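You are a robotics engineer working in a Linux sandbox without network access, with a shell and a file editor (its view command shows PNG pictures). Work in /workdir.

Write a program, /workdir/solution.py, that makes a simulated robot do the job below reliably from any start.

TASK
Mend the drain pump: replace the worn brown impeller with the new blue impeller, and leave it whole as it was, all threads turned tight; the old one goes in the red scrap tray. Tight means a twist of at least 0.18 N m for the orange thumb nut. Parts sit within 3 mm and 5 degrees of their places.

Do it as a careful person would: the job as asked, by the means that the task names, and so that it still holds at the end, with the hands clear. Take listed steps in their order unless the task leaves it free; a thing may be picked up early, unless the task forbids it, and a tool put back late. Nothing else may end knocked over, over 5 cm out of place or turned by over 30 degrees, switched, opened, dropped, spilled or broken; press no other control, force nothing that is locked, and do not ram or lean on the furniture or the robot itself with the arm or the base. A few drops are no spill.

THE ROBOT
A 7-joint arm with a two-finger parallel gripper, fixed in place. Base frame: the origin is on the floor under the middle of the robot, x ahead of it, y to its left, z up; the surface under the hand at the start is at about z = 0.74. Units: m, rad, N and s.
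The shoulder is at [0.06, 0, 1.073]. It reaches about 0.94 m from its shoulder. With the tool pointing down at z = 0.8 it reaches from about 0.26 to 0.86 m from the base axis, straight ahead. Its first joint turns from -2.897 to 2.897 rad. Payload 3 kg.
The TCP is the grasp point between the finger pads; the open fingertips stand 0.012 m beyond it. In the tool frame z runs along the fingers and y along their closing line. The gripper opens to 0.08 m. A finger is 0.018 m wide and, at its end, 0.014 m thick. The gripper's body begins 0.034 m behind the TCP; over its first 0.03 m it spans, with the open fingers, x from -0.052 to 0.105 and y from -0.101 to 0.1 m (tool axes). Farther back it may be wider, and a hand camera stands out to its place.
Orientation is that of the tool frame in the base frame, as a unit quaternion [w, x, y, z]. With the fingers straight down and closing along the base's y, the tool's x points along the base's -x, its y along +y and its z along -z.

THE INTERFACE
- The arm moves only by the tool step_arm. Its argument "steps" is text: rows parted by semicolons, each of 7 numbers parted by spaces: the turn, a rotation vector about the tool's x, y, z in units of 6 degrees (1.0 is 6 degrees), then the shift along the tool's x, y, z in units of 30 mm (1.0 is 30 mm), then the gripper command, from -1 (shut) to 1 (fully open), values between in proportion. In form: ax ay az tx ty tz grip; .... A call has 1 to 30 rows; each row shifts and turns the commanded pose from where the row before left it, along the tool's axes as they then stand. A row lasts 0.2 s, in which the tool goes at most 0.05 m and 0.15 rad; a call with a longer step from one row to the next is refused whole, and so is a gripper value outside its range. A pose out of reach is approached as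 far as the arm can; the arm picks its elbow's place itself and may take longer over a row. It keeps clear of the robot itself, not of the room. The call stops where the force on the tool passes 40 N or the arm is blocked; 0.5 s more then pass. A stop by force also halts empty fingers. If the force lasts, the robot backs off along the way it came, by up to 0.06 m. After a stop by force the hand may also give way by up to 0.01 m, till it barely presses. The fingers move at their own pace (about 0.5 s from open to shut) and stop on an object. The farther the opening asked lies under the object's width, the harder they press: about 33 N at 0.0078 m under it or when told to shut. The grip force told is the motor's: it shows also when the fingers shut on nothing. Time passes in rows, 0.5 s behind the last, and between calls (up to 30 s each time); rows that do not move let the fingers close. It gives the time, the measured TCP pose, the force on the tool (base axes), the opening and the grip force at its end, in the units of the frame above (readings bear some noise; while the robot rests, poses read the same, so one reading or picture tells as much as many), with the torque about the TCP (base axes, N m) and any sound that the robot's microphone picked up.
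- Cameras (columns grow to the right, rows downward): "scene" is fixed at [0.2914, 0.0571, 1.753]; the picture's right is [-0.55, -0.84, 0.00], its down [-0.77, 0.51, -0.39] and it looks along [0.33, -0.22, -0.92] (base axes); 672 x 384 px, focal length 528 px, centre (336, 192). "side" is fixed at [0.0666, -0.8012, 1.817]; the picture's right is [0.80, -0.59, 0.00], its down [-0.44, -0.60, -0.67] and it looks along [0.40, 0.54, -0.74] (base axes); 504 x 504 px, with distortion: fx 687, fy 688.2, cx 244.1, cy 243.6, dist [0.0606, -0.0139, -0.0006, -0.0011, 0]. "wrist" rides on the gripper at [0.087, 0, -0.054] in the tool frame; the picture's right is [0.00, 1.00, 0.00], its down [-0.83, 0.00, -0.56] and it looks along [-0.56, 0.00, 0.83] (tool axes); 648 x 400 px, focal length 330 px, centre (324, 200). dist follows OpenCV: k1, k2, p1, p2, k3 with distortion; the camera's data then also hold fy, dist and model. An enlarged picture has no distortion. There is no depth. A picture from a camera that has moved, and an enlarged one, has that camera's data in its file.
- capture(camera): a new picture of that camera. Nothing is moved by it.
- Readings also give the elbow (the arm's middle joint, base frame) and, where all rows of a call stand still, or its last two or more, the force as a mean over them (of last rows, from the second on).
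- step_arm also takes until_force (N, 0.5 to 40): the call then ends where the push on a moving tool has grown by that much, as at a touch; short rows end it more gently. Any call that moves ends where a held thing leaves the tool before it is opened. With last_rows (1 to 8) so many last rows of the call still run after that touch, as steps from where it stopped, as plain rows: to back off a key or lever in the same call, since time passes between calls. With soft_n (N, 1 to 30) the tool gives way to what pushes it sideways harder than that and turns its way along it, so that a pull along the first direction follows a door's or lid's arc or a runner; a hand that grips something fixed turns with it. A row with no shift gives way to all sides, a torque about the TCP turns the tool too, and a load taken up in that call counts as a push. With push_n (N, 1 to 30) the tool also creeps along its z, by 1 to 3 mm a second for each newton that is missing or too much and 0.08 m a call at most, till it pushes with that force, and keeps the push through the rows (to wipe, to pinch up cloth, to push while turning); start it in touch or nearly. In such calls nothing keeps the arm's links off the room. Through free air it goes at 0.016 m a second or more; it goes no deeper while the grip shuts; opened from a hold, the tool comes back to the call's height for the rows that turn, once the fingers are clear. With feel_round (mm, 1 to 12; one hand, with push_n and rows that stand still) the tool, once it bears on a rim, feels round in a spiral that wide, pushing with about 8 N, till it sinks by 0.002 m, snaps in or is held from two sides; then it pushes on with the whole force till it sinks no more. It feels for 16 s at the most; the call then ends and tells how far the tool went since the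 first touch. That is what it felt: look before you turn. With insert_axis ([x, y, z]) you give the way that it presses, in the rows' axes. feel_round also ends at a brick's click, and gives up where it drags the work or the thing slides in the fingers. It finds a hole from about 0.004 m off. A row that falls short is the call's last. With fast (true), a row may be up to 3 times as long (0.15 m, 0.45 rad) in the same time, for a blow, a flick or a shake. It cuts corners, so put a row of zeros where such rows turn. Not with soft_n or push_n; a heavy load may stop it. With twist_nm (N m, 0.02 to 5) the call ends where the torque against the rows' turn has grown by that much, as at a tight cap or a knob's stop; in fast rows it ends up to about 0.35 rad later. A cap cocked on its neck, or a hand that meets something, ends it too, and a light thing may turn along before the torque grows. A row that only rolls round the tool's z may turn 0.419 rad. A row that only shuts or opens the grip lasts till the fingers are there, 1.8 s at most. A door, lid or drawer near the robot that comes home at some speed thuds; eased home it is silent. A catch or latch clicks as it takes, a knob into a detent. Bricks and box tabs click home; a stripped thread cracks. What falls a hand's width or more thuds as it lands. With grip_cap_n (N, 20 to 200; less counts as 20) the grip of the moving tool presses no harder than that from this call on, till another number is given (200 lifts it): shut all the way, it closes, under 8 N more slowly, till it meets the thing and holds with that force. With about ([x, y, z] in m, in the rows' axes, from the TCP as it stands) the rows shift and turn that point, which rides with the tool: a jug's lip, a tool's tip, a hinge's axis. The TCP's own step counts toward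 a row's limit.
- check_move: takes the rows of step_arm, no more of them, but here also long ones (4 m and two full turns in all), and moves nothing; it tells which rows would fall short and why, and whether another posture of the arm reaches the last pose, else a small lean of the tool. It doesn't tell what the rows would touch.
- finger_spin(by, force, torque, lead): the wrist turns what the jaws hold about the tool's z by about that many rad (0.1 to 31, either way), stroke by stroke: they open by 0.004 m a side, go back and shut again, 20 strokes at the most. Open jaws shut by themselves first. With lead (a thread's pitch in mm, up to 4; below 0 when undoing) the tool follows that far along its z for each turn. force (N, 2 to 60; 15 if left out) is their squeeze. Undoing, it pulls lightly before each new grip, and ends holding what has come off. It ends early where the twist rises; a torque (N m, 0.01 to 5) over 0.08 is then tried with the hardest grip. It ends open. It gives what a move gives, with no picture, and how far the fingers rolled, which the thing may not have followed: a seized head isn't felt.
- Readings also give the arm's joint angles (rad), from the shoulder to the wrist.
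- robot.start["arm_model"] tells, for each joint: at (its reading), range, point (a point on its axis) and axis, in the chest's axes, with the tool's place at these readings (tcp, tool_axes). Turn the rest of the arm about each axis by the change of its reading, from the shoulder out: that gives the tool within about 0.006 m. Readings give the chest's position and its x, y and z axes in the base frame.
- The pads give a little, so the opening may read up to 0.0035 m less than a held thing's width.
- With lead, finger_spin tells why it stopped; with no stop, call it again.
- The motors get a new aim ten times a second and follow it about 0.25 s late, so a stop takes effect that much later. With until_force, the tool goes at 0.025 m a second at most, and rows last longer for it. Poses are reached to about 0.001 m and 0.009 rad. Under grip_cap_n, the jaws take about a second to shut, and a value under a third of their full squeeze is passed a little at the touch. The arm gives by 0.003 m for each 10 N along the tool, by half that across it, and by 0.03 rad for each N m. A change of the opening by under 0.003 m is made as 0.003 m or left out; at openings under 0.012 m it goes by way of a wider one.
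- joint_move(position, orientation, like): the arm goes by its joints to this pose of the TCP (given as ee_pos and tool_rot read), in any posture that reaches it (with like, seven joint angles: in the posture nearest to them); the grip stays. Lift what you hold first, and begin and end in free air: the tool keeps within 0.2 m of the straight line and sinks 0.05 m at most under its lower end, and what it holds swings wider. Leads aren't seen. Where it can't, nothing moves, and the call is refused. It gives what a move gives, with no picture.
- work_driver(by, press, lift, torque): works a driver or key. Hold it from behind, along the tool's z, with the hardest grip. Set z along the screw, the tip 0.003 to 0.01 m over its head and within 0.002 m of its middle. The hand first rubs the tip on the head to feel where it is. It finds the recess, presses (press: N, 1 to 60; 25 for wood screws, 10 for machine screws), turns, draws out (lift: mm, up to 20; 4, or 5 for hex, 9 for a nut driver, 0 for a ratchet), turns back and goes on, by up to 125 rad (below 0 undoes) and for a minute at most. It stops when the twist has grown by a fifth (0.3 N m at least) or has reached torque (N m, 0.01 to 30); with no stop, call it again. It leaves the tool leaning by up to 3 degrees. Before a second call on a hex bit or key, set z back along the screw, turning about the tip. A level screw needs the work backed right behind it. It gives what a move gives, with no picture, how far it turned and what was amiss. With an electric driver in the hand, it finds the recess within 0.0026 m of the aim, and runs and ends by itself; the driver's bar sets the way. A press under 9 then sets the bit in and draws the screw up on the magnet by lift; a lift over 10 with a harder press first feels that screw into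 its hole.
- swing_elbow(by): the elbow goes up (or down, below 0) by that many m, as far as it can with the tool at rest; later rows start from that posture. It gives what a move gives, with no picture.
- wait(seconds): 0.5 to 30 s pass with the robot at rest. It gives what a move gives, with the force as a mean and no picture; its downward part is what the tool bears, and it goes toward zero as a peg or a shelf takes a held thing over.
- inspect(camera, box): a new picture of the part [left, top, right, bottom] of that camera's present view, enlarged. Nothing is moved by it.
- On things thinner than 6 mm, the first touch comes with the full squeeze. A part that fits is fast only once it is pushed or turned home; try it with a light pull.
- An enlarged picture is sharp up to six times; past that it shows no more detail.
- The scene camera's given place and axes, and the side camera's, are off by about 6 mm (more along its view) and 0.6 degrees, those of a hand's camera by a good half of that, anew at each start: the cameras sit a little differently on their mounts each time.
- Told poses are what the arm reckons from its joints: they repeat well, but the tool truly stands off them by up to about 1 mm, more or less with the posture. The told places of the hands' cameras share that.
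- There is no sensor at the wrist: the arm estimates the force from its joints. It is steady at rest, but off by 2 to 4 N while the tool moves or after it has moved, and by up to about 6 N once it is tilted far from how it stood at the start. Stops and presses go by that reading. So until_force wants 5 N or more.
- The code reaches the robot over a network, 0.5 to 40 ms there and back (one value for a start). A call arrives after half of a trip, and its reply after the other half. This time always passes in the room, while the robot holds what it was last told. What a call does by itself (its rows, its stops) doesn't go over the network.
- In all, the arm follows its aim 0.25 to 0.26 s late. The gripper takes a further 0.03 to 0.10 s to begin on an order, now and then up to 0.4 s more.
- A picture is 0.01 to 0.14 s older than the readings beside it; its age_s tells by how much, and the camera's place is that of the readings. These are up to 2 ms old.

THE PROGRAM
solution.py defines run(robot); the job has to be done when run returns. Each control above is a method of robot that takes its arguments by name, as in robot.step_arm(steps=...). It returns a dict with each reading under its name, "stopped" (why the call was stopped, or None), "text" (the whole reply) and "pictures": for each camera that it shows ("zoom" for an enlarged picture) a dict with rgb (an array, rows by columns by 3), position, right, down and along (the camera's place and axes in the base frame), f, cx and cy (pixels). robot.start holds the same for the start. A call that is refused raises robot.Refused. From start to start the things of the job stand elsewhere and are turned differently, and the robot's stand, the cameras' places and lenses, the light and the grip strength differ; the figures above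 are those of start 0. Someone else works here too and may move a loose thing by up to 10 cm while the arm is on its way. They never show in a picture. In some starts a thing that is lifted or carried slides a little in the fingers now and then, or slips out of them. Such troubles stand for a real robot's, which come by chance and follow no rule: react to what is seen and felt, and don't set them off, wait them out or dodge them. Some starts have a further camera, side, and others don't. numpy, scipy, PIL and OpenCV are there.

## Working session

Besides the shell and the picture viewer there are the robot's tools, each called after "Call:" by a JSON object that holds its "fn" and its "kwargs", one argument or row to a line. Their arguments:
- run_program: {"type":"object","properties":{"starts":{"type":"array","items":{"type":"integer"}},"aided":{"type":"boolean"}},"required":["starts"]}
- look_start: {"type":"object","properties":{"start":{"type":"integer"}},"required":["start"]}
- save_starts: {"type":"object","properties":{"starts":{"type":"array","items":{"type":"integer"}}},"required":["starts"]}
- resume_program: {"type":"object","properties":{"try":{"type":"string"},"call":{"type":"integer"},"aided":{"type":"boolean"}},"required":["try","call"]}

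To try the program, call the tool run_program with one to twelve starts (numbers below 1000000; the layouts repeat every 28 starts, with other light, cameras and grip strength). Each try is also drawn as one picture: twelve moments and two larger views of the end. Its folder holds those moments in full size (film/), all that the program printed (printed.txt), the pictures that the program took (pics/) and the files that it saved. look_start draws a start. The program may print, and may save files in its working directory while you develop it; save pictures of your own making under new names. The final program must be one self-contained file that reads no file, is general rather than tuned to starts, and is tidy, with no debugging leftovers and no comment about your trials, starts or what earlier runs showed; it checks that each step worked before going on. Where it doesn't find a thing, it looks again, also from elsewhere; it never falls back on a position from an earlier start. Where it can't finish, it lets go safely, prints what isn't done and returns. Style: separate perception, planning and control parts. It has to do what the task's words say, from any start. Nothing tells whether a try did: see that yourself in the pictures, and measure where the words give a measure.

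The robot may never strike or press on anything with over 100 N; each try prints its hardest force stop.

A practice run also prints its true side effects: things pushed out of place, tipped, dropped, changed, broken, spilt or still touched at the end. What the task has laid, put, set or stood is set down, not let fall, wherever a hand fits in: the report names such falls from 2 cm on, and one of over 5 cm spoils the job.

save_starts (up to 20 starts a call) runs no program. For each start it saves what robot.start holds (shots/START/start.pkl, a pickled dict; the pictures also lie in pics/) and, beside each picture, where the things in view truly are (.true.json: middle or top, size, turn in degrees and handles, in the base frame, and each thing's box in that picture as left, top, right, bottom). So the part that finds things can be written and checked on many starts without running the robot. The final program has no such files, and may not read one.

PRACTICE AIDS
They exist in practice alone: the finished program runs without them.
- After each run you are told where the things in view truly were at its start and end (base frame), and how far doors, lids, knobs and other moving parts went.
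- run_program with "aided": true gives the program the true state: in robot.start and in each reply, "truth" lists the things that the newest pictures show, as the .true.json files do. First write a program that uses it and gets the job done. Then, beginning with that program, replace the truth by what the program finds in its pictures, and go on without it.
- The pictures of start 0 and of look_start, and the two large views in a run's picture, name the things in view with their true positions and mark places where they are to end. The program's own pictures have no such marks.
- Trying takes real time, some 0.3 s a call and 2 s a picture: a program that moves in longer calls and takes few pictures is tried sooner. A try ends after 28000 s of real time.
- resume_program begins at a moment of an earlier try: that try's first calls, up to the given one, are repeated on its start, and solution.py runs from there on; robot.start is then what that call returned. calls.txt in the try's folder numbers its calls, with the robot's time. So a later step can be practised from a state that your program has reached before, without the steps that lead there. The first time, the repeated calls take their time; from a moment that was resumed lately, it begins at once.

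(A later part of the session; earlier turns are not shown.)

Call:
{"fn": "run_program", "kwargs": {
  "starts": [0,1,3,8,9,14,18,19,23,25,6,13],
  "aided": true
}}

```text
start 0: the program ran to its end; ended at 1425 s after 1050 calls; force stops 0; side effects: none; picture: runs/014_start0/film.png
truly, at the start (base frame, m): pump body middle [0.57, -0.104, 0.79], turned -123.0 degrees; blue impeller middle [0.632, 0.212, 0.761], turned 21.0 degrees; seal ring middle [0.57, -0.104, 0.819], turned -123.0 degrees; pump cover middle [0.581, -0.111, 0.846], turned -123.0 degrees; orange thumb nut middle [0.613, -0.132, 0.84], turned -123.0 degrees; orange thumb nut middle [0.572, -0.052, 0.84], turned -123.0 degrees; orange thumb nut middle [0.523, -0.128, 0.84], turned -123.0 degrees; scrap top [0.632, -0.363, 0.744], turned -113.0 degrees
truly, at the end (base frame, m): pump body middle [0.57, -0.104, 0.79], turned -124.0 degrees; blue impeller middle [0.57, -0.104, 0.815], turned 168.0 degrees; pump cover middle [0.582, -0.111, 0.846], turned -124.0 degrees; orange thumb nut middle [0.614, -0.133, 0.839], turned 79.0 degrees; orange thumb nut middle [0.574, -0.052, 0.84], turned 92.0 degrees; orange thumb nut middle [0.524, -0.127, 0.84], turned -96.0 degrees; worn brown impeller middle [0.634, -0.364, 0.761], turned -124.0 degrees; scrap top [0.632, -0.363, 0.744], turned -113.0 degrees; red scrap tray middle [0.632, -0.363, 0.754], turned -113.0 degrees; yellow t-shirt middle [0.868, -0.47, 0.776], its own corners (two of the hem, then the upper outer ends) [[0.789, -0.475, 0.745], [0.861, -0.467, 0.745], [0.917, -0.569, 0.745], [0.813, -0.393, 0.745]], the middle of its top edge [0.952, -0.493, 0.749], 20% lying open; blue washing tub middle [0.865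, -0.48, 0.782], turned -90.0 degrees; pump leaflet middle [0.884, -0.081, 0.873], turned -98.0 degrees
The impeller is replaced, the nuts are tight and the worn impeller is in the scrap tray.

start 1: the program ran to its end; ended at 826 s after 600 calls; force stops 0; side effects: none; picture: runs/014_start1/film.png
truly, at the start (base frame, m): pump body middle [0.35, 0.605, 0.79], turned -21.0 degrees; blue impeller middle [-0.022, 0.642, 0.761], turned 28.0 degrees; pump cover middle [0.355, 0.617, 0.846], turned -21.0 degrees; orange thumb nut middle [0.369, 0.653, 0.84], turned -21.0 degrees; orange thumb nut middle [0.298, 0.597, 0.84], turned -21.0 degrees; orange thumb nut middle [0.382, 0.564, 0.84], turned -21.0 degrees; scrap top [0.592, 0.667, 0.744], turned 10.0 degrees
truly, at the end (base frame, m): pump body middle [0.35, 0.605, 0.79], turned -22.0 degrees; blue impeller middle [0.35, 0.605, 0.815], turned -11.0 degrees; seal ring middle [0.349, 0.609, 0.823], turned 1.0 degrees; pump cover middle [0.109, 0.527, 0.759], turned 11.0 degrees; orange thumb nut middle [0.29, 0.434, 0.748], turned 2.0 degrees; orange thumb nut middle [0.225, 0.474, 0.748], turned -104.0 degrees; orange thumb nut middle [0.365, 0.424, 0.748], turned 178.0 degrees; worn brown impeller middle [0.566, 0.643, 0.761], turned -32.0 degrees; scrap top [0.592, 0.667, 0.744], turned 10.0 degrees; spares tray middle [-0.018, 0.671, 0.748], turned 18.0 degrees
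Stopped: there is no way to take the seal ring. Not done: fit the seal ring; fit the cover; tighten nut 1; tighten nut 2; tighten nut 3; see that the worn impeller still lies in the scrap tray.

start 3: the program ran to its end; ended at 950 s after 678 calls; force stops 0; side effects: none; picture: runs/014_start3/film.png
truly, at the start (base frame, m): pump body middle [0.179, 0.614, 0.79], turned 54.0 degrees; blue impeller middle [-0.173, 0.724, 0.761], turned -165.0 degrees; seal ring middle [0.179, 0.614, 0.819], turned 54.0 degrees; pump cover middle [0.168, 0.622, 0.846], turned 54.0 degrees; orange thumb nut middle [0.137, 0.645, 0.84], turned 54.0 degrees; orange thumb nut middle [0.173, 0.562, 0.84], turned 54.0 degrees; orange thumb nut middle [0.226, 0.635, 0.84], turned 54.0 degrees; scrap top [0.412, 0.723, 0.744], turned 6.0 degrees
truly, at the end (base frame, m): pump body middle [0.181, 0.613, 0.79], turned 56.0 degrees; blue impeller middle [0.18, 0.614, 0.815], turned -105.0 degrees; seal ring middle [0.006, 0.654, 0.747], turned -30.0 degrees; pump cover middle [0.346, 0.517, 0.759], turned -11.0 degrees; orange thumb nut middle [0.063, 0.473, 0.748], turned -27.0 degrees; orange thumb nut middle [0.238, 0.444, 0.748], turned -15.0 degrees; orange thumb nut middle [0.019, 0.528, 0.748], turned 127.0 degrees; worn brown impeller middle [0.389, 0.705, 0.761], turned -146.0 degrees; scrap top [0.412, 0.723, 0.744], turned 6.0 degrees; spares tray middle [-0.162, 0.755, 0.748], turned 10.0 degrees; pump leaflet middle [0.132, 1.013, 0.873], turned 5.0 degrees
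Stopped: the seal ring did not go down on its seat. Not done: fit the seal ring; fit the cover; tighten nut 1; tighten nut 2; tighten nut 3; see that the worn impeller still lies in the scrap tray.

start 8: the program ran to its end; ended at 803 s after 553 calls; force stops 0; side effects: none; picture: runs/014_start8/film.png
truly, at the start (base frame, m): pump body middle [0.229, 0.704, 0.79], turned 40.0 degrees; blue impeller middle [-0.097, 0.763, 0.761], turned 116.0 degrees; seal ring middle [0.229, 0.704, 0.819], turned 40.0 degrees; pump cover middle [0.22, 0.714, 0.846], turned 40.0 degrees; orange thumb nut middle [0.195, 0.743, 0.84], turned 40.0 degrees; orange thumb nut middle [0.211, 0.655, 0.84], turned 40.0 degrees; orange thumb nut middle [0.28, 0.713, 0.84], turned 40.0 degrees; scrap top [0.473, 0.757, 0.744], turned -1.0 degrees
truly, at the end (base frame, m): pump body middle [0.228, 0.704, 0.79], turned 40.0 degrees; blue impeller middle [0.228, 0.704, 0.815], turned 52.0 degrees; seal ring middle [0.228, 0.704, 0.819], turned 18.0 degrees; pump cover middle [0.354, 0.562, 0.759], turned 0.0 degrees; orange thumb nut middle [0.163, 0.533, 0.748], turned 21.0 degrees; orange thumb nut middle [0.234, 0.524, 0.748], turned 178.0 degrees; orange thumb nut middle [0.103, 0.574, 0.748], turned -133.0 degrees; worn brown impeller middle [0.444, 0.737, 0.761], turned 135.0 degrees; scrap top [0.473, 0.757, 0.744], turned -1.0 degrees; pump leaflet middle [0.171, 0.984, 0.873], turned 10.0 degrees; red scrap tray middle [0.473, 0.757, 0.754], turned -1.0 degrees; spares tray middle [-0.114, 0.739, 0.748], turned -2.0 degrees
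Stopped: the seal ring did not go down on its seat. Not done: fit the seal ring; fit the cover; tighten nut 1; tighten nut 2; tighten nut 3; see that the worn impeller still lies in the scrap tray.

start 9: the program ran to its end; ended at 1236 s after 835 calls; force stops 0; side effects: none; picture: runs/014_start9/film.png
truly, at the start (base frame, m): pump body middle [0.185, 0.601, 0.79], turned 26.0 degrees; blue impeller middle [-0.093, 0.688, 0.761], turned 77.0 degrees; seal ring middle [0.185, 0.601, 0.819], turned 26.0 degrees; pump cover middle [0.179, 0.613, 0.846], turned 26.0 degrees; orange thumb nut middle [0.162, 0.648, 0.84], turned 26.0 degrees; orange thumb nut middle [0.156, 0.558, 0.84], turned 26.0 degrees; orange thumb nut middle [0.237, 0.598, 0.84], turned 26.0 degrees; scrap top [0.539, 0.733, 0.744], turned -36.0 degrees; spares tray middle [-0.061, 0.661, 0.748], turned -4.0 degrees
truly, at the end (base frame, m): pump body middle [0.184, 0.602, 0.79], turned 25.0 degrees; blue impeller middle [0.184, 0.602, 0.815], turned 171.0 degrees; seal ring middle [0.184, 0.602, 0.819], turned 26.0 degrees; pump cover middle [0.178, 0.615, 0.846], turned 25.0 degrees; orange thumb nut middle [0.162, 0.649, 0.839], turned -29.0 degrees; orange thumb nut middle [0.154, 0.559, 0.84], turned 27.0 degrees; orange thumb nut middle [0.236, 0.598, 0.84], turned 178.0 degrees; worn brown impeller middle [0.525, 0.712, 0.761], turned -45.0 degrees; scrap top [0.539, 0.733, 0.744], turned -36.0 degrees; red scrap tray middle [0.539, 0.733, 0.754], turned -36.0 degrees; yellow t-shirt middle [0.621, 0.968, 0.776], its own corners (two of the hem, then the upper outer ends) [[0.626, 0.889, 0.745], [0.617, 0.961, 0.745], [0.72, 1.017, 0.745], [0.544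, 0.913, 0.745]], the middle of its top edge [0.644, 1.052, 0.749], 20% lying open; blue washing tub middle [0.63, 0.965, 0.782], turned 0.0 degrees
The impeller is replaced, the nuts are tight and the worn impeller is in the scrap tray.

start 14: the program ran to its end; ended at 805 s after 570 calls; force stops 0; side effects: none; picture: runs/014_start14/film.png
truly, at the start (base frame, m): pump body middle [0.097, 0.746, 0.79], turned -11.0 degrees; blue impeller middle [-0.141, 0.742, 0.761], turned -13.0 degrees; pump cover middle [0.1, 0.759, 0.846], turned -11.0 degrees; orange thumb nut middle [0.108, 0.797, 0.84], turned -11.0 degrees; orange thumb nut middle [0.048, 0.729, 0.84], turned -11.0 degrees; orange thumb nut middle [0.136, 0.711, 0.84], turned -11.0 degrees; scrap top [0.486, 0.666, 0.744], turned 22.0 degrees; red scrap tray middle [0.486, 0.666, 0.754], turned 22.0 degrees
truly, at the end (base frame, m): pump body middle [0.095, 0.747, 0.79], turned -11.0 degrees; blue impeller middle [0.095, 0.747, 0.815], turned 45.0 degrees; seal ring middle [0.097, 0.75, 0.823], turned -8.0 degrees; pump cover middle [0.282, 0.644, 0.759], turned 0.0 degrees; orange thumb nut middle [0.092, 0.565, 0.748], turned 32.0 degrees; orange thumb nut middle [0.022, 0.58, 0.748], turned -67.0 degrees; orange thumb nut middle [0.172, 0.581, 0.748], turned -37.0 degrees; worn brown impeller middle [0.469, 0.643, 0.761], turned -96.0 degrees; scrap top [0.486, 0.666, 0.744], turned 22.0 degrees; pump leaflet middle [0.152, 1.002, 0.873], turned -2.0 degrees; spares tray middle [-0.11, 0.737, 0.748], turned 6.0 degrees
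Stopped: the load slipped out of the fingers. Not done: fit the seal ring; fit the cover; tighten nut 1; tighten nut 2; tighten nut 3; see that the worn impeller still lies in the scrap tray.

start 18: the program ran to its end; ended at 1378 s after 986 calls; force stops 0; side effects: none; picture: runs/014_start18/film.png
truly, at the start (base frame, m): pump body middle [0.639, -0.032, 0.79], turned -82.0 degrees; blue impeller middle [0.638, 0.16, 0.761], turned 77.0 degrees; seal ring middle [0.639, -0.032, 0.819], turned -82.0 degrees; pump cover middle [0.652, -0.03, 0.846], turned -82.0 degrees; orange thumb nut middle [0.69, -0.025, 0.84], turned -82.0 degrees; orange thumb nut middle [0.607, 0.009, 0.84], turned -82.0 degrees; orange thumb nut middle [0.62, -0.081, 0.84], turned -82.0 degrees; worn brown impeller middle [0.639, -0.032, 0.815], turned -82.0 degrees; scrap top [0.606, -0.361, 0.744], turned -107.0 degrees; spares tray middle [0.61, 0.165, 0.748], turned -90.0 degrees
truly, at the end (base frame, m): pump body middle [0.639, -0.032, 0.79], turned -82.0 degrees; blue impeller middle [0.639, -0.032, 0.815], turned 76.0 degrees; seal ring middle [0.638, -0.031, 0.819], turned -82.0 degrees; pump cover middle [0.652, -0.03, 0.846], turned -83.0 degrees; orange thumb nut middle [0.69, -0.025, 0.839], turned 22.0 degrees; orange thumb nut middle [0.607, 0.009, 0.84], turned 92.0 degrees; orange thumb nut middle [0.619, -0.08, 0.84], turned -1.0 degrees; worn brown impeller middle [0.608, -0.36, 0.761], turned -169.0 degrees; scrap top [0.606, -0.361, 0.744], turned -107.0 degrees; red scrap tray middle [0.606, -0.361, 0.754], turned -107.0 degrees; yellow t-shirt middle [0.868, -0.521, 0.776], its own corners (two of the hem, then the upper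 outer ends) [[0.789, -0.525, 0.745], [0.861, -0.517, 0.745], [0.917, -0.619, 0.745], [0.813, -0.444, 0.745]], the middle of its top edge [0.952, -0.544, 0.749], 20% lying open; blue washing tub middle [0.865, -0.53, 0.782], turned -90.0 degrees; pump leaflet middle [0.898, -0.083, 0.873], turned -85.0 degrees
The impeller is replaced, the nuts are tight and the worn impeller is in the scrap tray.

start 19: the program ran to its end; ended at 627 s after 408 calls; force stops 0; side effects: none; picture: runs/014_start19/film.png
truly, at the start (base frame, m): pump body middle [0.67, 0.228, 0.79], turned 24.0 degrees; blue impeller middle [0.447, 0.522, 0.761], turned 68.0 degrees; seal ring middle [0.67, 0.228, 0.819], turned 24.0 degrees; pump cover middle [0.664, 0.24, 0.846], turned 24.0 degrees; orange thumb nut middle [0.648, 0.275, 0.84], turned 24.0 degrees; orange thumb nut middle [0.64, 0.186, 0.84], turned 24.0 degrees; orange thumb nut middle [0.722, 0.223, 0.84], turned 24.0 degrees; worn brown impeller middle [0.67, 0.228, 0.815], turned 24.0 degrees; scrap top [0.914, 0.072, 0.744], turned -35.0 degrees
truly, at the end (base frame, m): pump body middle [0.67, 0.228, 0.79], turned 25.0 degrees; blue impeller middle [0.447, 0.522, 0.761], turned 68.0 degrees; seal ring middle [0.484, 0.303, 0.747], turned 91.0 degrees; pump cover middle [0.689, 0.031, 0.759], turned 56.0 degrees; orange thumb nut middle [0.489, 0.213, 0.748], turned -52.0 degrees; orange thumb nut middle [0.52, 0.128, 0.748], turned 4.0 degrees; orange thumb nut middle [0.57, 0.073, 0.748], turned 36.0 degrees; worn brown impeller middle [0.611, 0.397, 0.757], turned -180.0 degrees; scrap top [0.914, 0.072, 0.744], turned -35.0 degrees; spares tray middle [0.465, 0.485, 0.748],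 turned -39.0 degrees; pump leaflet middle [0.844, 0.533, 0.873], turned -55.0 degrees
Stopped: there is no room to set the worn impeller down. Not done: put the worn impeller in the scrap tray; fit the new impeller; fit the seal ring; fit the cover; tighten nut 1; tighten nut 2; tighten nut 3; see that the worn impeller still lies in the scrap tray.

start 23: the program ran to its end; ended at 847 s after 599 calls; force stops 0; side effects: none; picture: runs/014_start23/film.png
truly, at the start (base frame, m): pump body middle [0.591, -0.06, 0.79], turned -86.0 degrees; blue impeller middle [0.634, 0.094, 0.761], turned -50.0 degrees; seal ring middle [0.591, -0.06, 0.819], turned -86.0 degrees; pump cover middle [0.604, -0.059, 0.846], turned -86.0 degrees; orange thumb nut middle [0.643, -0.056, 0.84], turned -86.0 degrees; orange thumb nut middle [0.562, -0.016, 0.84], turned -86.0 degrees; orange thumb nut middle [0.568, -0.106, 0.84], turned -86.0 degrees; worn brown impeller middle [0.591, -0.06, 0.815], turned -86.0 degrees; scrap top [0.573, -0.452, 0.744], turned -122.0 degrees; spares tray middle [0.61, 0.115, 0.748], turned -90.0 degrees
truly, at the end (base frame, m): pump body middle [0.591, -0.059, 0.79], turned -87.0 degrees; blue impeller middle [0.59, -0.059, 0.815], turned -154.0 degrees; seal ring middle [0.456, 0.085, 0.747], turned -87.0 degrees; pump cover middle [0.408, -0.037, 0.759], turned -79.0 degrees; orange thumb nut middle [0.484, -0.215, 0.748], turned -86.0 degrees; orange thumb nut middle [0.555, -0.24, 0.748], turned -164.0 degrees; orange thumb nut middle [0.435, -0.155, 0.748], turned -17.0 degrees; worn brown impeller middle [0.574, -0.453, 0.761], turned -146.0 degrees; scrap top [0.573, -0.452, 0.744], turned -122.0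 degrees; spares tray middle [0.61, 0.115, 0.748], turned -90.0 degrees
Stopped: the seal ring did not go down on its seat. Not done: fit the seal ring; fit the cover; tighten nut 1; tighten nut 2; tighten nut 3; see that the worn impeller still lies in the scrap tray.

start 25: the program ran to its end; ended at 1056 s after 834 calls; force stops 0; side effects: none; picture: runs/014_start25/film.png
truly, at the start (base frame, m): pump body middle [0.657, -0.007, 0.79], turned -114.0 degrees; blue impeller middle [0.639, 0.168, 0.761], turned -116.0 degrees; seal ring middle [0.657, -0.007, 0.819], turned -114.0 degrees; pump cover middle [0.669, -0.012, 0.846], turned -114.0 degrees; orange thumb nut middle [0.705, -0.028, 0.84], turned -114.0 degrees; orange thumb nut middle [0.652, 0.045, 0.84], turned -114.0 degrees; orange thumb nut middle [0.615, -0.037, 0.84], turned -114.0 degrees; scrap top [0.595, -0.384, 0.744], turned -104.0 degrees; spares tray middle [0.608, 0.213, 0.748], turned -94.0 degrees
truly, at the end (base frame, m): pump body middle [0.657, -0.007, 0.79], turned -115.0 degrees; blue impeller middle [0.639, 0.168, 0.761], turned -116.0 degrees; seal ring middle [0.657, -0.008, 0.819], turned -114.0 degrees; pump cover middle [0.647, -0.127, 0.764], turned -65.0 degrees; orange thumb nut middle [0.522, -0.127, 0.748], turned -85.0 degrees; orange thumb nut middle [0.503, 0.083, 0.748], turned 175.0 degrees; orange thumb nut middle [0.483, -0.051, 0.748], turned 115.0 degrees; worn brown impeller middle [0.657, -0.007, 0.815], turned -114.0 degrees; scrap top [0.595, -0.384, 0.744], turned -104.0 degrees; spares tray middle [0.608, 0.213, 0.748], turned -94.0 degrees
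Stopped: the cover was not found. Not done: take off the cover; take out the seal ring; put the worn impeller in the scrap tray; fit the new impeller; fit the seal ring; fit the cover; tighten nut 1; tighten nut 2; tighten nut 3; see that the worn impeller still lies in the scrap tray.

start 6: the program ran to its end; ended at 1361 s after 949 calls; force stops 0; side effects: none; picture: runs/014_start6/film.png
truly, at the start (base frame, m): pump body middle [0.509, -0.223, 0.79], turned -87.0 degrees; blue impeller middle [0.588, 0.021, 0.761], turned 156.0 degrees; seal ring middle [0.509, -0.223, 0.819], turned -87.0 degrees; pump cover middle [0.522, -0.222, 0.846], turned -87.0 degrees; orange thumb nut middle [0.561, -0.22, 0.84], turned -87.0 degrees; orange thumb nut middle [0.481, -0.179, 0.84], turned -87.0 degrees; orange thumb nut middle [0.485, -0.269, 0.84], turned -87.0 degrees; worn brown impeller middle [0.509, -0.223, 0.815], turned -87.0 degrees; scrap top [0.667, -0.463, 0.744], turned -92.0 degrees; spares tray middle [0.596, 0.061, 0.748], turned -91.0 degrees
truly, at the end (base frame, m): pump body middle [0.509, -0.222, 0.79], turned -87.0 degrees; blue impeller middle [0.509, -0.222, 0.815], turned 81.0 degrees; pump cover middle [0.522, -0.221, 0.846], turned -88.0 degrees; orange thumb nut middle [0.561, -0.219, 0.839], turned -145.0 degrees; orange thumb nut middle [0.481, -0.178, 0.84], turned 33.0 degrees; orange thumb nut middle [0.485, -0.268, 0.84], turned -90.0 degrees; worn brown impeller middle [0.664, -0.457, 0.761], turned -112.0 degrees; scrap top [0.667, -0.463, 0.744], turned -92.0 degrees; red scrap tray middle [0.667, -0.463, 0.754], turned -92.0 degrees; pump leaflet middle [0.88, -0.235, 0.873], turned -97.0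 degrees; yellow t-shirt middle [0.868, -0.621, 0.776], its own corners (two of the hem, then the upper outer ends) [[0.789, -0.625, 0.745], [0.861, -0.617, 0.745], [0.917, -0.719, 0.745], [0.813, -0.544, 0.745]], the middle of its top edge [0.952, -0.644, 0.749], 20% lying open; blue washing tub middle [0.865, -0.63, 0.782], turned -90.0 degrees
The impeller is replaced, the nuts are tight and the worn impeller is in the scrap tray.

start 13: the program ran to its end; ended at 824 s after 591 calls; force stops 0; side effects: none; picture: runs/014_start13/film.png
truly, at the start (base frame, m): pump body middle [0.281, 0.587, 0.79], turned -13.0 degrees; blue impeller middle [-0.02, 0.61, 0.761], turned -160.0 degrees; seal ring middle [0.281, 0.587, 0.819], turned -13.0 degrees; pump cover middle [0.284, 0.6, 0.846], turned -13.0 degrees; orange thumb nut middle [0.293, 0.637, 0.84], turned -13.0 degrees; orange thumb nut middle [0.231, 0.572, 0.84], turned -13.0 degrees; orange thumb nut middle [0.319, 0.551, 0.84], turned -13.0 degrees; worn brown impeller middle [0.281, 0.587, 0.815], turned -13.0 degrees; scrap top [0.539, 0.652, 0.744], turned 34.0 degrees
truly, at the end (base frame, m): pump body middle [0.28, 0.587, 0.79], turned -13.0 degrees; blue impeller middle [0.28, 0.587, 0.815], turned -170.0 degrees; seal ring middle [0.279, 0.583, 0.823], turned -2.0 degrees; pump cover middle [0.448, 0.423, 0.759], turned -22.0 degrees; orange thumb nut middle [0.142, 0.471, 0.748], turned 9.0 degrees; orange thumb nut middle [0.316, 0.413, 0.748], turned -129.0 degrees; orange thumb nut middle [0.241, 0.412, 0.748], turned -167.0 degrees; worn brown impeller middle [0.527, 0.626, 0.761], turned -23.0 degrees; scrap top [0.539, 0.652, 0.744], turned 34.0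 degrees; pump leaflet middle [0.255, 0.936, 0.873], turned 4.0 degrees; spares tray middle [-0.011, 0.639, 0.748], turned -1.0 degrees
Stopped: there is no way to take the seal ring. Not done: fit the seal ring; fit the cover; tighten nut 1; tighten nut 2; tighten nut 3; see that the worn impeller still lies in the scrap tray.
```

```bash
cd /workdir; for s in 0 1 3 8 9 14 18 19 23 25 6 13; do echo "== $s $(grep RINGSQ runs/014_start$s/log.txt | cut -c10-) $(grep -c swing runs/014_start$s/log.txt) swings"; grep '!!\|TWIST' runs/014_start$s/log.txt | cut -c1-150; done; grep KEYS runs/014_start0/log.txt
```

```text
== 0  RINGSQ 0.046 3 swings
 689.3 c449 !! SETBACK in insert the seal ring did not go down on its seat [([0.573, -0.104, 0.828], -122.0, 1)]
 707.0 c469 !! SETBACK in insert the seal ring had slid in the fingers [([0.685, 0.04, 0.747], -77.0, 0)]
 952.9 c673 TWIST False
 983.6 c696 TWIST True
1156.2 c820 TWIST True
1199.9 c863 !! SETBACK in insert the thumb nut did not go down on its seat [([0.614, -0.132, 0.839], 80.0, 0), ([0.574, -0.052, 0.84], 92.0, 0), ([0.5
1218.3 c883 !! SETBACK in insert the thumb nut did not go down on its seat [([0.614, -0.132, 0.839], 80.0, 0), ([0.574, -0.052, 0.84], 92.0, 0), ([0.5
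1228.5 c896 !! SETBACK in insert the thumb nut did not go down on its seat [([0.614, -0.132, 0.839], 80.0, 0), ([0.574, -0.052, 0.84], 92.0, 0), ([0.5
1250.0 c919 !! SETBACK in insert the thumb nut did not go down on its seat [([0.614, -0.132, 0.839], 80.0, 0), ([0.574, -0.052, 0.84], 92.0, 0), ([0.5
1260.6 c932 !! SETBACK in insert the thumb nut did not go down on its seat [([0.614, -0.132, 0.839], 80.0, 0), ([0.574, -0.052, 0.84], 92.0, 0), ([0.5
1274.5 c948 !! SETBACK in insert the thumb nut did not go down on its seat [([0.614, -0.132, 0.839], 80.0, 0), ([0.574, -0.052, 0.84], 92.0, 0), ([0.5
1415.1 c1038 TWIST True
== 1  RINGSQ 0.046 1 swings
 694.6 c450 !! SETBACK in insert the seal ring did not go down on its seat [([0.351, 0.607, 0.829], -20.0, 0)]
 714.6 c471 !! SETBACK in insert the seal ring did not go down on its seat [([0.35, 0.607, 0.828], -21.0, 0)]
 729.0 c487 !! SETBACK in insert the seal ring did not go down on its seat [([0.351, 0.608, 0.827], -19.0, 1)]
 750.0 c509 !! SETBACK in insert the seal ring did not go down on its seat [([0.351, 0.606, 0.828], -19.0, 2)]
 766.3 c527 !! SETBACK in insert the seal ring did not go down on its seat [([0.351, 0.607, 0.827], -19.0, 2)]
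 767.4 c528 !! SETBACK in back_off the load slipped out of the fingers [([0.349, 0.609, 0.823], 1.0, 14)]
 794.7 c565 !! SETBACK in reach_loose there is no way to take the seal ring [([0.349, 0.609, 0.823], 1.0, 15)]
 824.2 c598 !! SETBACK in reach_loose there is no way to take the seal ring [([0.349, 0.609, 0.823], 1.0, 15)]
== 3  RINGSQ 0.042 1 swings
 523.4 c295 !! SETBACK in park the load slipped out of the fingers [([0.063, 0.473, 0.748], -27.0, 0), ([0.238, 0.444, 0.748], -15.0, 0), ([0.226, 0.6
 571.7 c328 !! SETBACK in draw_off the thumb nut does not come off [([0.063, 0.473, 0.748], -27.0, 0), ([0.238, 0.444, 0.748], -15.0, 0), ([0.227, 0.6
 705.2 c438 !! SETBACK in find_tray the load slipped out of the fingers [([0.311, 0.655, 0.758], -9.0, 2)]
 793.9 c518 !! SETBACK in reach_loose the seal ring is not between the fingers [([0.05, 0.73, 0.747], 53.0, 0)]
 798.0 c523 !! SETBACK in reach_loose the seal ring is not where it was [([0.05, 0.73, 0.747], 53.0, 0)]
 831.4 c556 !! SETBACK in insert the seal ring did not go down on its seat [([0.178, 0.615, 0.827], 99.0, 0)]
 853.8 c579 !! SETBACK in insert the seal ring did not go down on its seat [([0.178, 0.615, 0.827], 99.0, 0)]
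 873.8 c600 !! SETBACK in insert the seal ring did not go down on its seat [([0.178, 0.615, 0.827], 99.0, 0)]
 890.8 c619 !! SETBACK in insert the seal ring did not go down on its seat [([0.177, 0.616, 0.826], 101.0, 1)]
 911.6 c641 !! SETBACK in insert the seal ring did not go down on its seat [([0.178, 0.615, 0.827], 100.0, 1)]
 931.4 c662 !! SETBACK in insert the seal ring did not go down on its seat [([0.178, 0.615, 0.827], 101.0, 0)]
== 8  RINGSQ 0.042 0 swings
 666.2 c411 !! SETBACK in reach_loose the fingers met something on their way down [([-0.016, 0.596, 0.748], 23.0, 3)]
 669.9 c416 !! SETBACK in reach_loose the seal ring is not where it was [([-0.016, 0.595, 0.747], 23.0, 0)]
 712.5 c458 !! SETBACK in insert the seal ring did not go down on its seat [([0.228, 0.706, 0.828], 26.0, 0)]
 727.6 c474 !! SETBACK in insert the seal ring did not go down on its seat [([0.227, 0.707, 0.827], 26.0, 0)]
 748.0 c495 !! SETBACK in insert the seal ring did not go down on its seat [([0.226, 0.706, 0.827], 26.0, 1)]
 761.0 c509 !! SETBACK in insert the seal ring did not go down on its seat [([0.226, 0.707, 0.827], 25.0, 0)]
 780.7 c529 !! SETBACK in insert the seal ring did not go down on its seat [([0.226, 0.707, 0.827], 25.0, 0)]
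 798.4 c548 !! SETBACK in insert the seal ring did not go down on its seat [([0.226, 0.706, 0.826], 25.0, 0)]
 799.5 c549 !! SETBACK in back_off the load slipped out of the fingers [([0.227, 0.703, 0.819], 18.0, 0)]
== 9  RINGSQ 0.046 6 swings
 888.3 c588 TWIST True
1047.6 c699 TWIST True
1224.5 c823 TWIST True
== 14  RINGSQ 0.046 1 swings
 690.1 c447 !! SETBACK in insert the seal ring did not go down on its seat [([0.097, 0.747, 0.828], -6.0, 0)]
 707.2 c465 !! SETBACK in insert the seal ring did not go down on its seat [([0.097, 0.747, 0.828], -6.0, 1)]
 728.4 c487 !! SETBACK in insert the seal ring did not go down on its seat [([0.097, 0.748, 0.828], -5.0, 1)]
 746.4 c506 !! SETBACK in insert the seal ring did not go down on its seat [([0.097, 0.747, 0.828], -5.0, 4)]
 767.4 c528 !! SETBACK in insert the seal ring did not go down on its seat [([0.097, 0.747, 0.828], -4.0, 4)]
 768.6 c529 !! SETBACK in back_off the load slipped out of the fingers [([0.097, 0.749, 0.822], -7.0, 14)]
 783.5 c546 !! SETBACK in draw_off the load slipped out of the fingers [([0.098, 0.75, 0.823], -8.0, 12)]
 801.5 c566 !! SETBACK in draw_off the load slipped out of the fingers [([0.097, 0.75, 0.823], -8.0, 12)]
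== 18  RINGSQ 0.05 1 swings
 676.1 c435 !! SETBACK in insert the seal ring did not go down on its seat [([0.639, -0.032, 0.829], -82.0, 0)]
 694.9 c455 !! SETBACK in insert the seal ring did not go down on its seat [([0.639, -0.032, 0.828], -82.0, 0)]
 712.8 c475 !! SETBACK in insert the seal ring did not go down on its seat [([0.64, -0.031, 0.827], -83.0, 1)]
 731.5 c495 !! SETBACK in insert the seal ring did not go down on its seat [([0.639, -0.032, 0.829], -83.0, 4)]
 744.7 c509 !! SETBACK in insert the seal ring had slid in the fingers [([0.424, -0.017, 0.747], -90.0, 0)]
 777.0 c542 !! SETBACK in insert the seal ring did not go down on its seat [([0.639, -0.032, 0.828], -82.0, 0)]
1000.9 c706 TWIST True
1178.2 c839 TWIST False
1198.5 c858 TWIST True
1367.6 c974 TWIST True
== 19  RINGSQ 0.05 1 swings
 598.0 c366 !! SETBACK in set_down there is no room to set the worn impeller down [([0.841, 0.067, 0.956], 35.0, 0)]
 599.6 c370 !! SETBACK in set_down there is no room to set the worn impeller down [([0.842, 0.066, 0.956], 35.0, 0)]
 601.3 c374 !! SETBACK in set_down there is no room to set the worn impeller down [([0.841, 0.066, 0.956], 35.0, 1)]
 603.1 c378 !! SETBACK in set_down there is no room to set the worn impeller down [([0.841, 0.067, 0.954], 35.0, 1)]
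 604.8 c382 !! SETBACK in set_down there is no room to set the worn impeller down [([0.841, 0.067, 0.955], 35.0, 0)]
 606.4 c386 !! SETBACK in set_down there is no room to set the worn impeller down [([0.842, 0.067, 0.955], 35.0, 0)]
 608.1 c390 !! SETBACK in set_down there is no room to set the worn impeller down [([0.842, 0.067, 0.955], 35.0, 0)]
 609.8 c394 !! SETBACK in set_down there is no room to set the worn impeller down [([0.842, 0.067, 0.956], 35.0, 0)]
== 23  RINGSQ 0.046 1 swings
 706.4 c451 !! SETBACK in insert the seal ring did not go down on its seat [([0.592, -0.059, 0.829], -86.0, 1)]
 717.2 c464 !! SETBACK in insert the seal ring did not go down on its seat [([0.594, -0.059, 0.827], -85.0, 1)]
 730.7 c479 !! SETBACK in insert the seal ring did not go down on its seat [([0.593, -0.059, 0.829], -85.0, 2)]
 748.8 c498 !! SETBACK in insert the seal ring did not go down on its seat [([0.593, -0.058, 0.828], -85.0, 3)]
 766.9 c517 !! SETBACK in insert the seal ring did not go down on its seat [([0.593, -0.059, 0.829], -85.0, 5)]
 780.2 c531 !! SETBACK in insert the seal ring had slid in the fingers [([0.455, 0.085, 0.747], -88.0, 0)]
 816.9 c568 !! SETBACK in insert the seal ring did not go down on its seat [([0.593, -0.059, 0.829], -85.0, 1)]
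 832.1 c585 !! SETBACK in insert the seal ring did not go down on its seat [([0.594, -0.059, 0.828], -84.0, 2)]
== 25  RINGSQ 0.05 4 swings
 531.8 c305 !! SETBACK in set_down the load slipped out of the fingers [([0.647, -0.127, 0.764], -65.0, 6)]
 612.4 c391 !! SETBACK in locate the cover was not found [([0.647, -0.127, 0.764], -65.0, 6)]
 696.1 c472 !! SETBACK in locate the cover was not found [([0.647, -0.127, 0.764], -65.0, 6)]
 748.7 c524 !! SETBACK in reach_loose there is no way to take the cover [([0.647, -0.127, 0.764], -65.0, 6)]
 829.9 c604 !! SETBACK in locate the cover was not found [([0.647, -0.127, 0.764], -65.0, 6)]
 911.8 c685 !! SETBACK in locate the cover was not found [([0.647, -0.127, 0.764], -65.0, 6)]
 977.6 c752 !! SETBACK in reach_loose there is no way to take the cover [([0.647, -0.127, 0.764], -65.0, 6)]
1052.4 c832 !! SETBACK in locate the cover was not found [([0.647, -0.127, 0.764], -65.0, 6)]
== 6  RINGSQ 0.05 3 swings
 205.9 c118 !! SETBACK in set_down the place for the thumb nut is taken [([0.38, -0.353, 0.904], -96.0, 0), ([0.481, -0.179, 0.84], -87.0, 0), ([0.486
 650.5 c405 !! SETBACK in insert the new impeller had slid in the fingers [([0.69, -0.244, 0.757], 99.0, 0)]
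 694.6 c448 !! SETBACK in take the fingers did not close on the seal ring [([0.674, -0.147, 0.747], -101.0, 0)]
 699.0 c453 !! SETBACK in reach_loose the seal ring is not where it was [([0.675, -0.147, 0.903], -101.0, 1)]
 743.6 c497 !! SETBACK in insert the seal ring did not go down on its seat [([0.511, -0.222, 0.829], -92.0, 0)]
 744.5 c498 !! SETBACK in back_off the load slipped out of the fingers [([0.51, -0.222, 0.849], -93.0, 0)]
 956.6 c646 TWIST True
 977.1 c666 !! SETBACK in insert the load slipped out of the fingers [([0.561, -0.22, 0.839], -149.0, 0), ([0.464, -0.397, 0.748], 23.0, 0), ([0.335, 
 994.9 c682 !! SETBACK in reach_loose the thumb nut is not between the fingers [([0.561, -0.22, 0.839], -149.0, 0), ([0.371, -0.383, 0.748], 24.0, 0),
 998.9 c687 !! SETBACK in reach_loose the thumb nut is not where it was [([0.561, -0.22, 0.839], -149.0, 0), ([0.371, -0.383, 0.748], 24.0, 0), ([0.33
1178.4 c818 TWIST True
1350.5 c937 TWIST True
== 13  RINGSQ 0.046 4 swings
 672.2 c426 !! SETBACK in reach_loose the seal ring is not between the fingers [([0.007, 0.519, 0.747], 26.0, 0)]
 676.4 c431 !! SETBACK in reach_loose the seal ring is not where it was [([0.007, 0.519, 0.747], 26.0, 0)]
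 716.8 c471 !! SETBACK in insert the seal ring did not go down on its seat [([0.281, 0.589, 0.826], 2.0, 0)]
 738.9 c494 !! SETBACK in insert the seal ring had slid in the fingers [([0.05, 0.483, 0.747], 38.0, 0)]
 752.0 c508 !! SETBACK in insert the load slipped out of the fingers [([0.052, 0.482, 0.766], 37.0, 0)]
 786.4 c544 !! SETBACK in park the load slipped out of the fingers [([0.28, 0.583, 0.84], 0.0, 3)]
 812.5 c578 !! SETBACK in reach_loose there is no way to take the seal ring [([0.279, 0.583, 0.823], -2.0, 14)]
 821.4 c589 !! SETBACK in reach_loose there is no way to take the seal ring [([0.279, 0.583, 0.823], -2.0, 14)]
   0.0 c1 KEYS ['stopped', 'text', 'taken', 'truth', 'pictures']
```

```bash
cd /workdir; awk '/> fit seal/{f=1} /> fit cover/{f=0} f' runs/014_start1/log.txt | grep -v "look \|track\|in_fing" | cut -c1-175 | head -75
```

```text
 654.9 c413 > fit seal ring
 654.9 c413 > insert seal ring
 654.9 c413 > reach_loose seal ring
 657.2 c414     arm 6  [0.4562, 0.4311, 0.9158] F [-1.5, 1.1, -0.7] Mz -0.05 gap 0.0259 0.1 q7 -0.297 el -0.01 
 657.9 c415     arm 1  [0.4564, 0.4296, 0.9149] F [-1.3, 1.5, 0.6] Mz -0.05 gap 0.0259 0.1 q7 -0.295 el -0.01 
 657.9 c416     on_support seal ring [455.1 429.8 740.0 y-22.9 t0.0] e0.99 c0.78 0.2s
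 659.0 c417     arm 1  [0.4564, 0.4297, 0.915] F [-1.0, 1.5, 0.4] Mz -0.04 gap 0.0697 0.1 q7 -0.288 el -0.01 
 660.7 c418     arm 5  [0.4544, 0.4299, 0.7882] F [-2.0, -0.6, 0.7] Mz -0.02 gap 0.0697 0.0 q7 -0.236 el -0.02 
 661.4 c419     arm 1  [0.456, 0.4294, 0.7885] F [-1.3, -0.1, 0.9] Mz 0.01 gap 0.0697 0.1 q7 -0.248 el -0.02 
 663.5 c420     arm 8 {'until_force': 8} [0.4549, 0.4304, 0.7606] F [-2.5, 0.6, 1.1] Mz 0.1 gap 0.0697 0.1 q7 -0.236 el -0.02 
 663.5 c421     on_support seal ring [455.6 430.1 740.0 y-22.9 t0.0] e0.92 c1.00 0.2s
 664.8 c422     arm 3  [0.4554, 0.4294, 0.7606] F [-1.3, 1.2, 0.3] Mz 0.04 gap 0.0697 0.0 q7 -0.23 el -0.02 
 666.1 c423     arm 3  [0.4553, 0.4302, 0.7606] F [-1.0, 0.6, 0.7] Mz -0.1 gap 0.0697 0.1 q7 -0.248 el -0.02 
 667.3 c424     arm 3  [0.4557, 0.4304, 0.7605] F [-1.7, 0.5, 0.6] Mz 0.03 gap 0.0697 0.0 q7 -0.248 el -0.02 
 667.3 c424 > take seal ring
 668.7 c425     arm 1 {'grip_cap_n': 200} [0.4557, 0.4303, 0.7608] F [-1.6, -0.1, 0.1] Mz -0.03 gap 0.0473 8.3 q7 -0.241 el -0.02 
 669.6 c426     arm 2  [0.4561, 0.4306, 0.775] F [-1.7, 0.7, -1.2] Mz -0.25 gap 0.0473 8.1 q7 -0.244 el -0.02 
 671.3 c427     arm 5  [0.4561, 0.4301, 0.9156] F [-1.3, 0.1, 0.8] Mz -0.11 gap 0.0473 8.5 q7 -0.288 el -0.01 
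 673.0 c428     arm 6  [0.3499, 0.6042, 0.9154] F [-2.0, 0.0, 0.2] Mz -0.13 gap 0.0473 7.9 q7 0.031 el -0.03 
 673.7 c429     arm 1  [0.3503, 0.6048, 0.9154] F [-1.8, 0.2, 0.1] Mz -0.11 gap 0.0473 8.3 q7 0.023 el -0.03 
 673.7 c430    LOAD seal ring True [-0.   -0.05  0.36] tilt [-0.2  0.1] [([0.349, 0.604, 0.902], -20.0, 0)]
 673.7 c430    PUMP True [350.7 605.0 740.0 y-21.7 t0.0] [([0.35, 0.605, 0.79], -22.0, 0)]
 675.5 c431     arm 5  [0.3512, 0.6049, 0.8509] F [-1.1, 0.1, 1.0] Mz 0.04 gap 0.0473 8.5 q7 0.052 el -0.03 
 676.6 c432     arm 3  [0.3505, 0.6055, 0.8521] F [-1.3, -0.5, 0.9] Mz 0.1 gap 0.0473 8.1 q7 0.054 el -0.03 
 677.8 c433     arm 3  [0.3506, 0.6051, 0.8527] F [-1.7, 0.5, 0.4] Mz -0.15 gap 0.0473 8.7 q7 0.038 el -0.03 
 679.0 c434     arm 3  [0.3508, 0.6047, 0.8514] F [-1.4, 0.2, 0.6] Mz 0.01 gap 0.0473 8.0 q7 0.038 el -0.03 
 680.1 c435     arm 3  [0.3509, 0.6048, 0.8521] F [-0.5, 0.5, 0.5] Mz -0.02 gap 0.0473 7.9 q7 0.038 el -0.03 
 680.1 c436    LOAD seal ring True [0.37 0.12 0.31] tilt [-0.5  0.3] [([0.35, 0.604, 0.839], -21.0, 0)]
 680.1 c436    PUMP True [350.6 605.1 740.0 y-21.9 t0.0] [([0.35, 0.605, 0.79], -22.0, 0)]
 681.0 c437     arm 1  [0.35, 0.6058, 0.8431] F [-1.0, -0.5, -0.4] Mz 0.06 gap 0.0502 18.3 q7 0.035 el -0.03 
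 682.2 c438     arm 3  [0.3515, 0.6056, 0.8426] F [-1.6, 0.6, -0.3] Mz 0.02 gap 0.0567 34.3 q7 0.042 el -0.03 
 683.3 c439     arm 3  [0.3507, 0.6065, 0.8434] F [-1.2, -0.4, 0.3] Mz 0.0 gap 0.0567 33.4 q7 0.042 el -0.03 
 684.4 c440     arm 3  [0.3506, 0.6048, 0.8419] F [-1.4, 0.4, 1.2] Mz 0.06 gap 0.0567 34.0 q7 0.035 el -0.03 
 685.5 c441     arm 3  [0.3514, 0.6056, 0.8433] F [-1.8, 0.6, 1.0] Mz 0.02 gap 0.0551 34.6 q7 0.042 el -0.03 
 685.5 c442    LOAD seal ring True [ 1.69  0.08 -0.07] tilt [-1.4  0. ] [([0.351, 0.605, 0.829], -21.0, 0)]
 685.5 c442    PUMP True [350.6 605.2 740.0 y-21.9 t0.0] [([0.35, 0.605, 0.79], -22.0, 0)]
 686.9 c443     arm 3  [0.3511, 0.6074, 0.8421] F [-1.0, 0.2, 0.6] Mz -0.03 gap 0.0567 33.5 q7 0.044 el -0.03 
 688.0 c444     arm 3  [0.3511, 0.6074, 0.8424] F [-0.5, -0.4, 0.5] Mz -0.04 gap 0.0567 34.2 q7 0.035 el -0.03 
 689.1 c445     arm 3  [0.3519, 0.6068, 0.8422] F [-0.5, 0.5, 0.7] Mz -0.03 gap 0.0567 34.0 q7 0.042 el -0.03 
 690.2 c446     arm 3  [0.3511, 0.6077, 0.8422] F [-0.6, 0.2, 0.2] Mz -0.02 gap 0.0567 34.1 q7 0.044 el -0.03 
 691.8 c447     arm 8 {'until_force': 5} [0.3513, 0.6072, 0.8388] F [-1.9, 0.5, 0.7] Mz 0.07 gap 0.0567 34.0 q7 0.044 el -0.03 STOP stopped in row 5: the force on the tool cha
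 692.5 c448     arm 1  [0.3514, 0.6071, 0.8419] F [-0.9, 0.7, -1.0] Mz -0.05 gap 0.0567 34.1 q7 0.044 el -0.03 
 693.9 c449     arm 8 {'until_force': 5} [0.3514, 0.6068, 0.8382] F [-0.8, 0.1, 1.5] Mz 0.05 gap 0.0567 34.3 q7 0.044 el -0.03 STOP stopped in row 4: the force on the tool cha
 694.6 c450     arm 1  [0.3516, 0.6071, 0.8427] F [-0.6, -0.1, -0.3] Mz -0.03 gap 0.0567 33.6 q7 0.038 el -0.03 
 694.6 c450 !! SETBACK in insert the seal ring did not go down on its seat [([0.351, 0.607, 0.829], -20.0, 0)]
 694.6 c450 > back_off seal ring
 695.7 c451     arm 3  [0.352, 0.6074, 0.9141] F [-0.3, 0.8, -0.5] Mz -0.07 gap 0.0473 8.4 q7 0.023 el -0.03 
 695.7 c451 > fit seal ring
 695.7 c451 > insert seal ring
 696.5 c452     arm 1  [0.3499, 0.6056, 0.9161] F [-0.4, 1.1, -0.8] Mz -0.14 gap 0.0473 8.8 q7 0.03 el -0.03 
 697.2 c453     arm 1  [0.3507, 0.6051, 0.9149] F [-1.5, 0.8, -0.2] Mz -0.07 gap 0.0473 8.1 q7 0.019 el -0.03 
 697.2 c454    LOAD seal ring True [0.31 0.03 1.52] tilt [-0.4  0.1] [([0.35, 0.604, 0.9], -20.0, 0)]
 697.2 c454    PUMP True [350.5 605.3 740.0 y-21.8 t0.0] [([0.35, 0.605, 0.79], -22.0, 0)]
 698.9 c455     arm 5  [0.3501, 0.6064, 0.8521] F [-1.3, -0.6, 0.4] Mz 0.03 gap 0.0473 8.1 q7 0.047 el -0.03 
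 700.1 c456     arm 3  [0.3511, 0.6051, 0.8536] F [-1.1, -0.3, -0.2] Mz -0.01 gap 0.0473 8.3 q7 0.044 el -0.03 
 701.2 c457     arm 3  [0.3502, 0.6062, 0.8531] F [-0.5, -0.4, 0.5] Mz 0.06 gap 0.0473 7.8 q7 0.045 el -0.03 
 702.3 c458     arm 3  [0.3513, 0.6058, 0.8531] F [-1.1, 1.0, 0.5] Mz 0.01 gap 0.0473 8.1 q7 0.042 el -0.03 
 703.4 c459     arm 3  [0.3509, 0.6054, 0.8524] F [-1.3, 0.0, 1.0] Mz -0.03 gap 0.0473 8.0 q7 0.042 el -0.03 
 703.4 c460    LOAD seal ring True [ 0.68 -0.05  1.63] tilt [-0.6  0. ] [([0.35, 0.605, 0.837], -21.0, 0)]
 703.4 c460    PUMP True [350.7 605.1 740.0 y-22.0 t0.0] [([0.35, 0.605, 0.79], -22.0, 0)]
 704.4 c461     arm 1  [0.3507, 0.6058, 0.8445] F [-0.3, 0.1, 0.3] Mz 0.09 gap 0.051 21.0 q7 0.049 el -0.03 
 705.5 c462     arm 3  [0.351, 0.6061, 0.8435] F [-1.1, 0.3, 1.8] Mz -0.05 gap 0.0559 33.8 q7 0.045 el -0.03 
 705.5 c463    LOAD seal ring True [ 1.58 -0.11  1.03] tilt [-1.3  0. ] [([0.35, 0.605, 0.828], -20.0, 0)]
 705.5 c463    PUMP True [350.7 605.3 740.0 y-22.0 t0.0] [([0.35, 0.605, 0.79], -22.0, 0)]
 706.9 c464     arm 3  [0.3511, 0.6078, 0.8444] F [-0.9, 1.1, -0.8] Mz -0.13 gap 0.0562 34.3 q7 0.042 el -0.03 
 708.0 c465     arm 3  [0.3518, 0.6066, 0.843] F [-1.2, 0.4, 0.8] Mz -0.06 gap 0.0567 33.6 q7 0.052 el -0.03 
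 709.1 c466     arm 3  [0.3513, 0.6079, 0.8435] F [-0.4, 0.7, 0.4] Mz -0.03 gap 0.0567 33.9 q7 0.042 el -0.03 
 710.2 c467     arm 3  [0.3515, 0.6072, 0.8441] F [-1.8, 0.2, -0.1] Mz -0.05 gap 0.0567 34.3 q7 0.045 el -0.03 
 711.8 c468     arm 9 {'until_force': 5} [0.3515, 0.6069, 0.8395] F [-1.5, -0.1, 0.7] Mz -0.04 gap 0.0567 34.0 q7 0.047 el -0.03 STOP stopped in row 5: the force on the tool c
 712.5 c469     arm 1  [0.3516, 0.6069, 0.8429] F [-1.5, 0.2, 0.0] Mz -0.22 gap 0.0567 33.8 q7 0.045 el -0.03 
 713.9 c470     arm 8 {'until_force': 5} [0.3515, 0.6066, 0.8393] F [-2.1, 0.6, 0.7] Mz -0.03 gap 0.0567 34.3 q7 0.047 el -0.03 STOP stopped in row 4: the force on the tool ch
 714.6 c471     arm 1  [0.3507, 0.6074, 0.8439] F [-1.6, 0.0, -0.9] Mz -0.16 gap 0.0567 34.2 q7 0.047 el -0.03 
 714.6 c471 !! SETBACK in insert the seal ring did not go down on its seat [([0.35, 0.607, 0.828], -21.0, 0)]
 714.6 c471 > back_off seal ring
 715.7 c472     arm 3  [0.3515, 0.6081, 0.9145] F [-0.4, 0.4, 0.2] Mz -0.18 gap 0.0473 8.4 q7 0.035 el -0.03 
```

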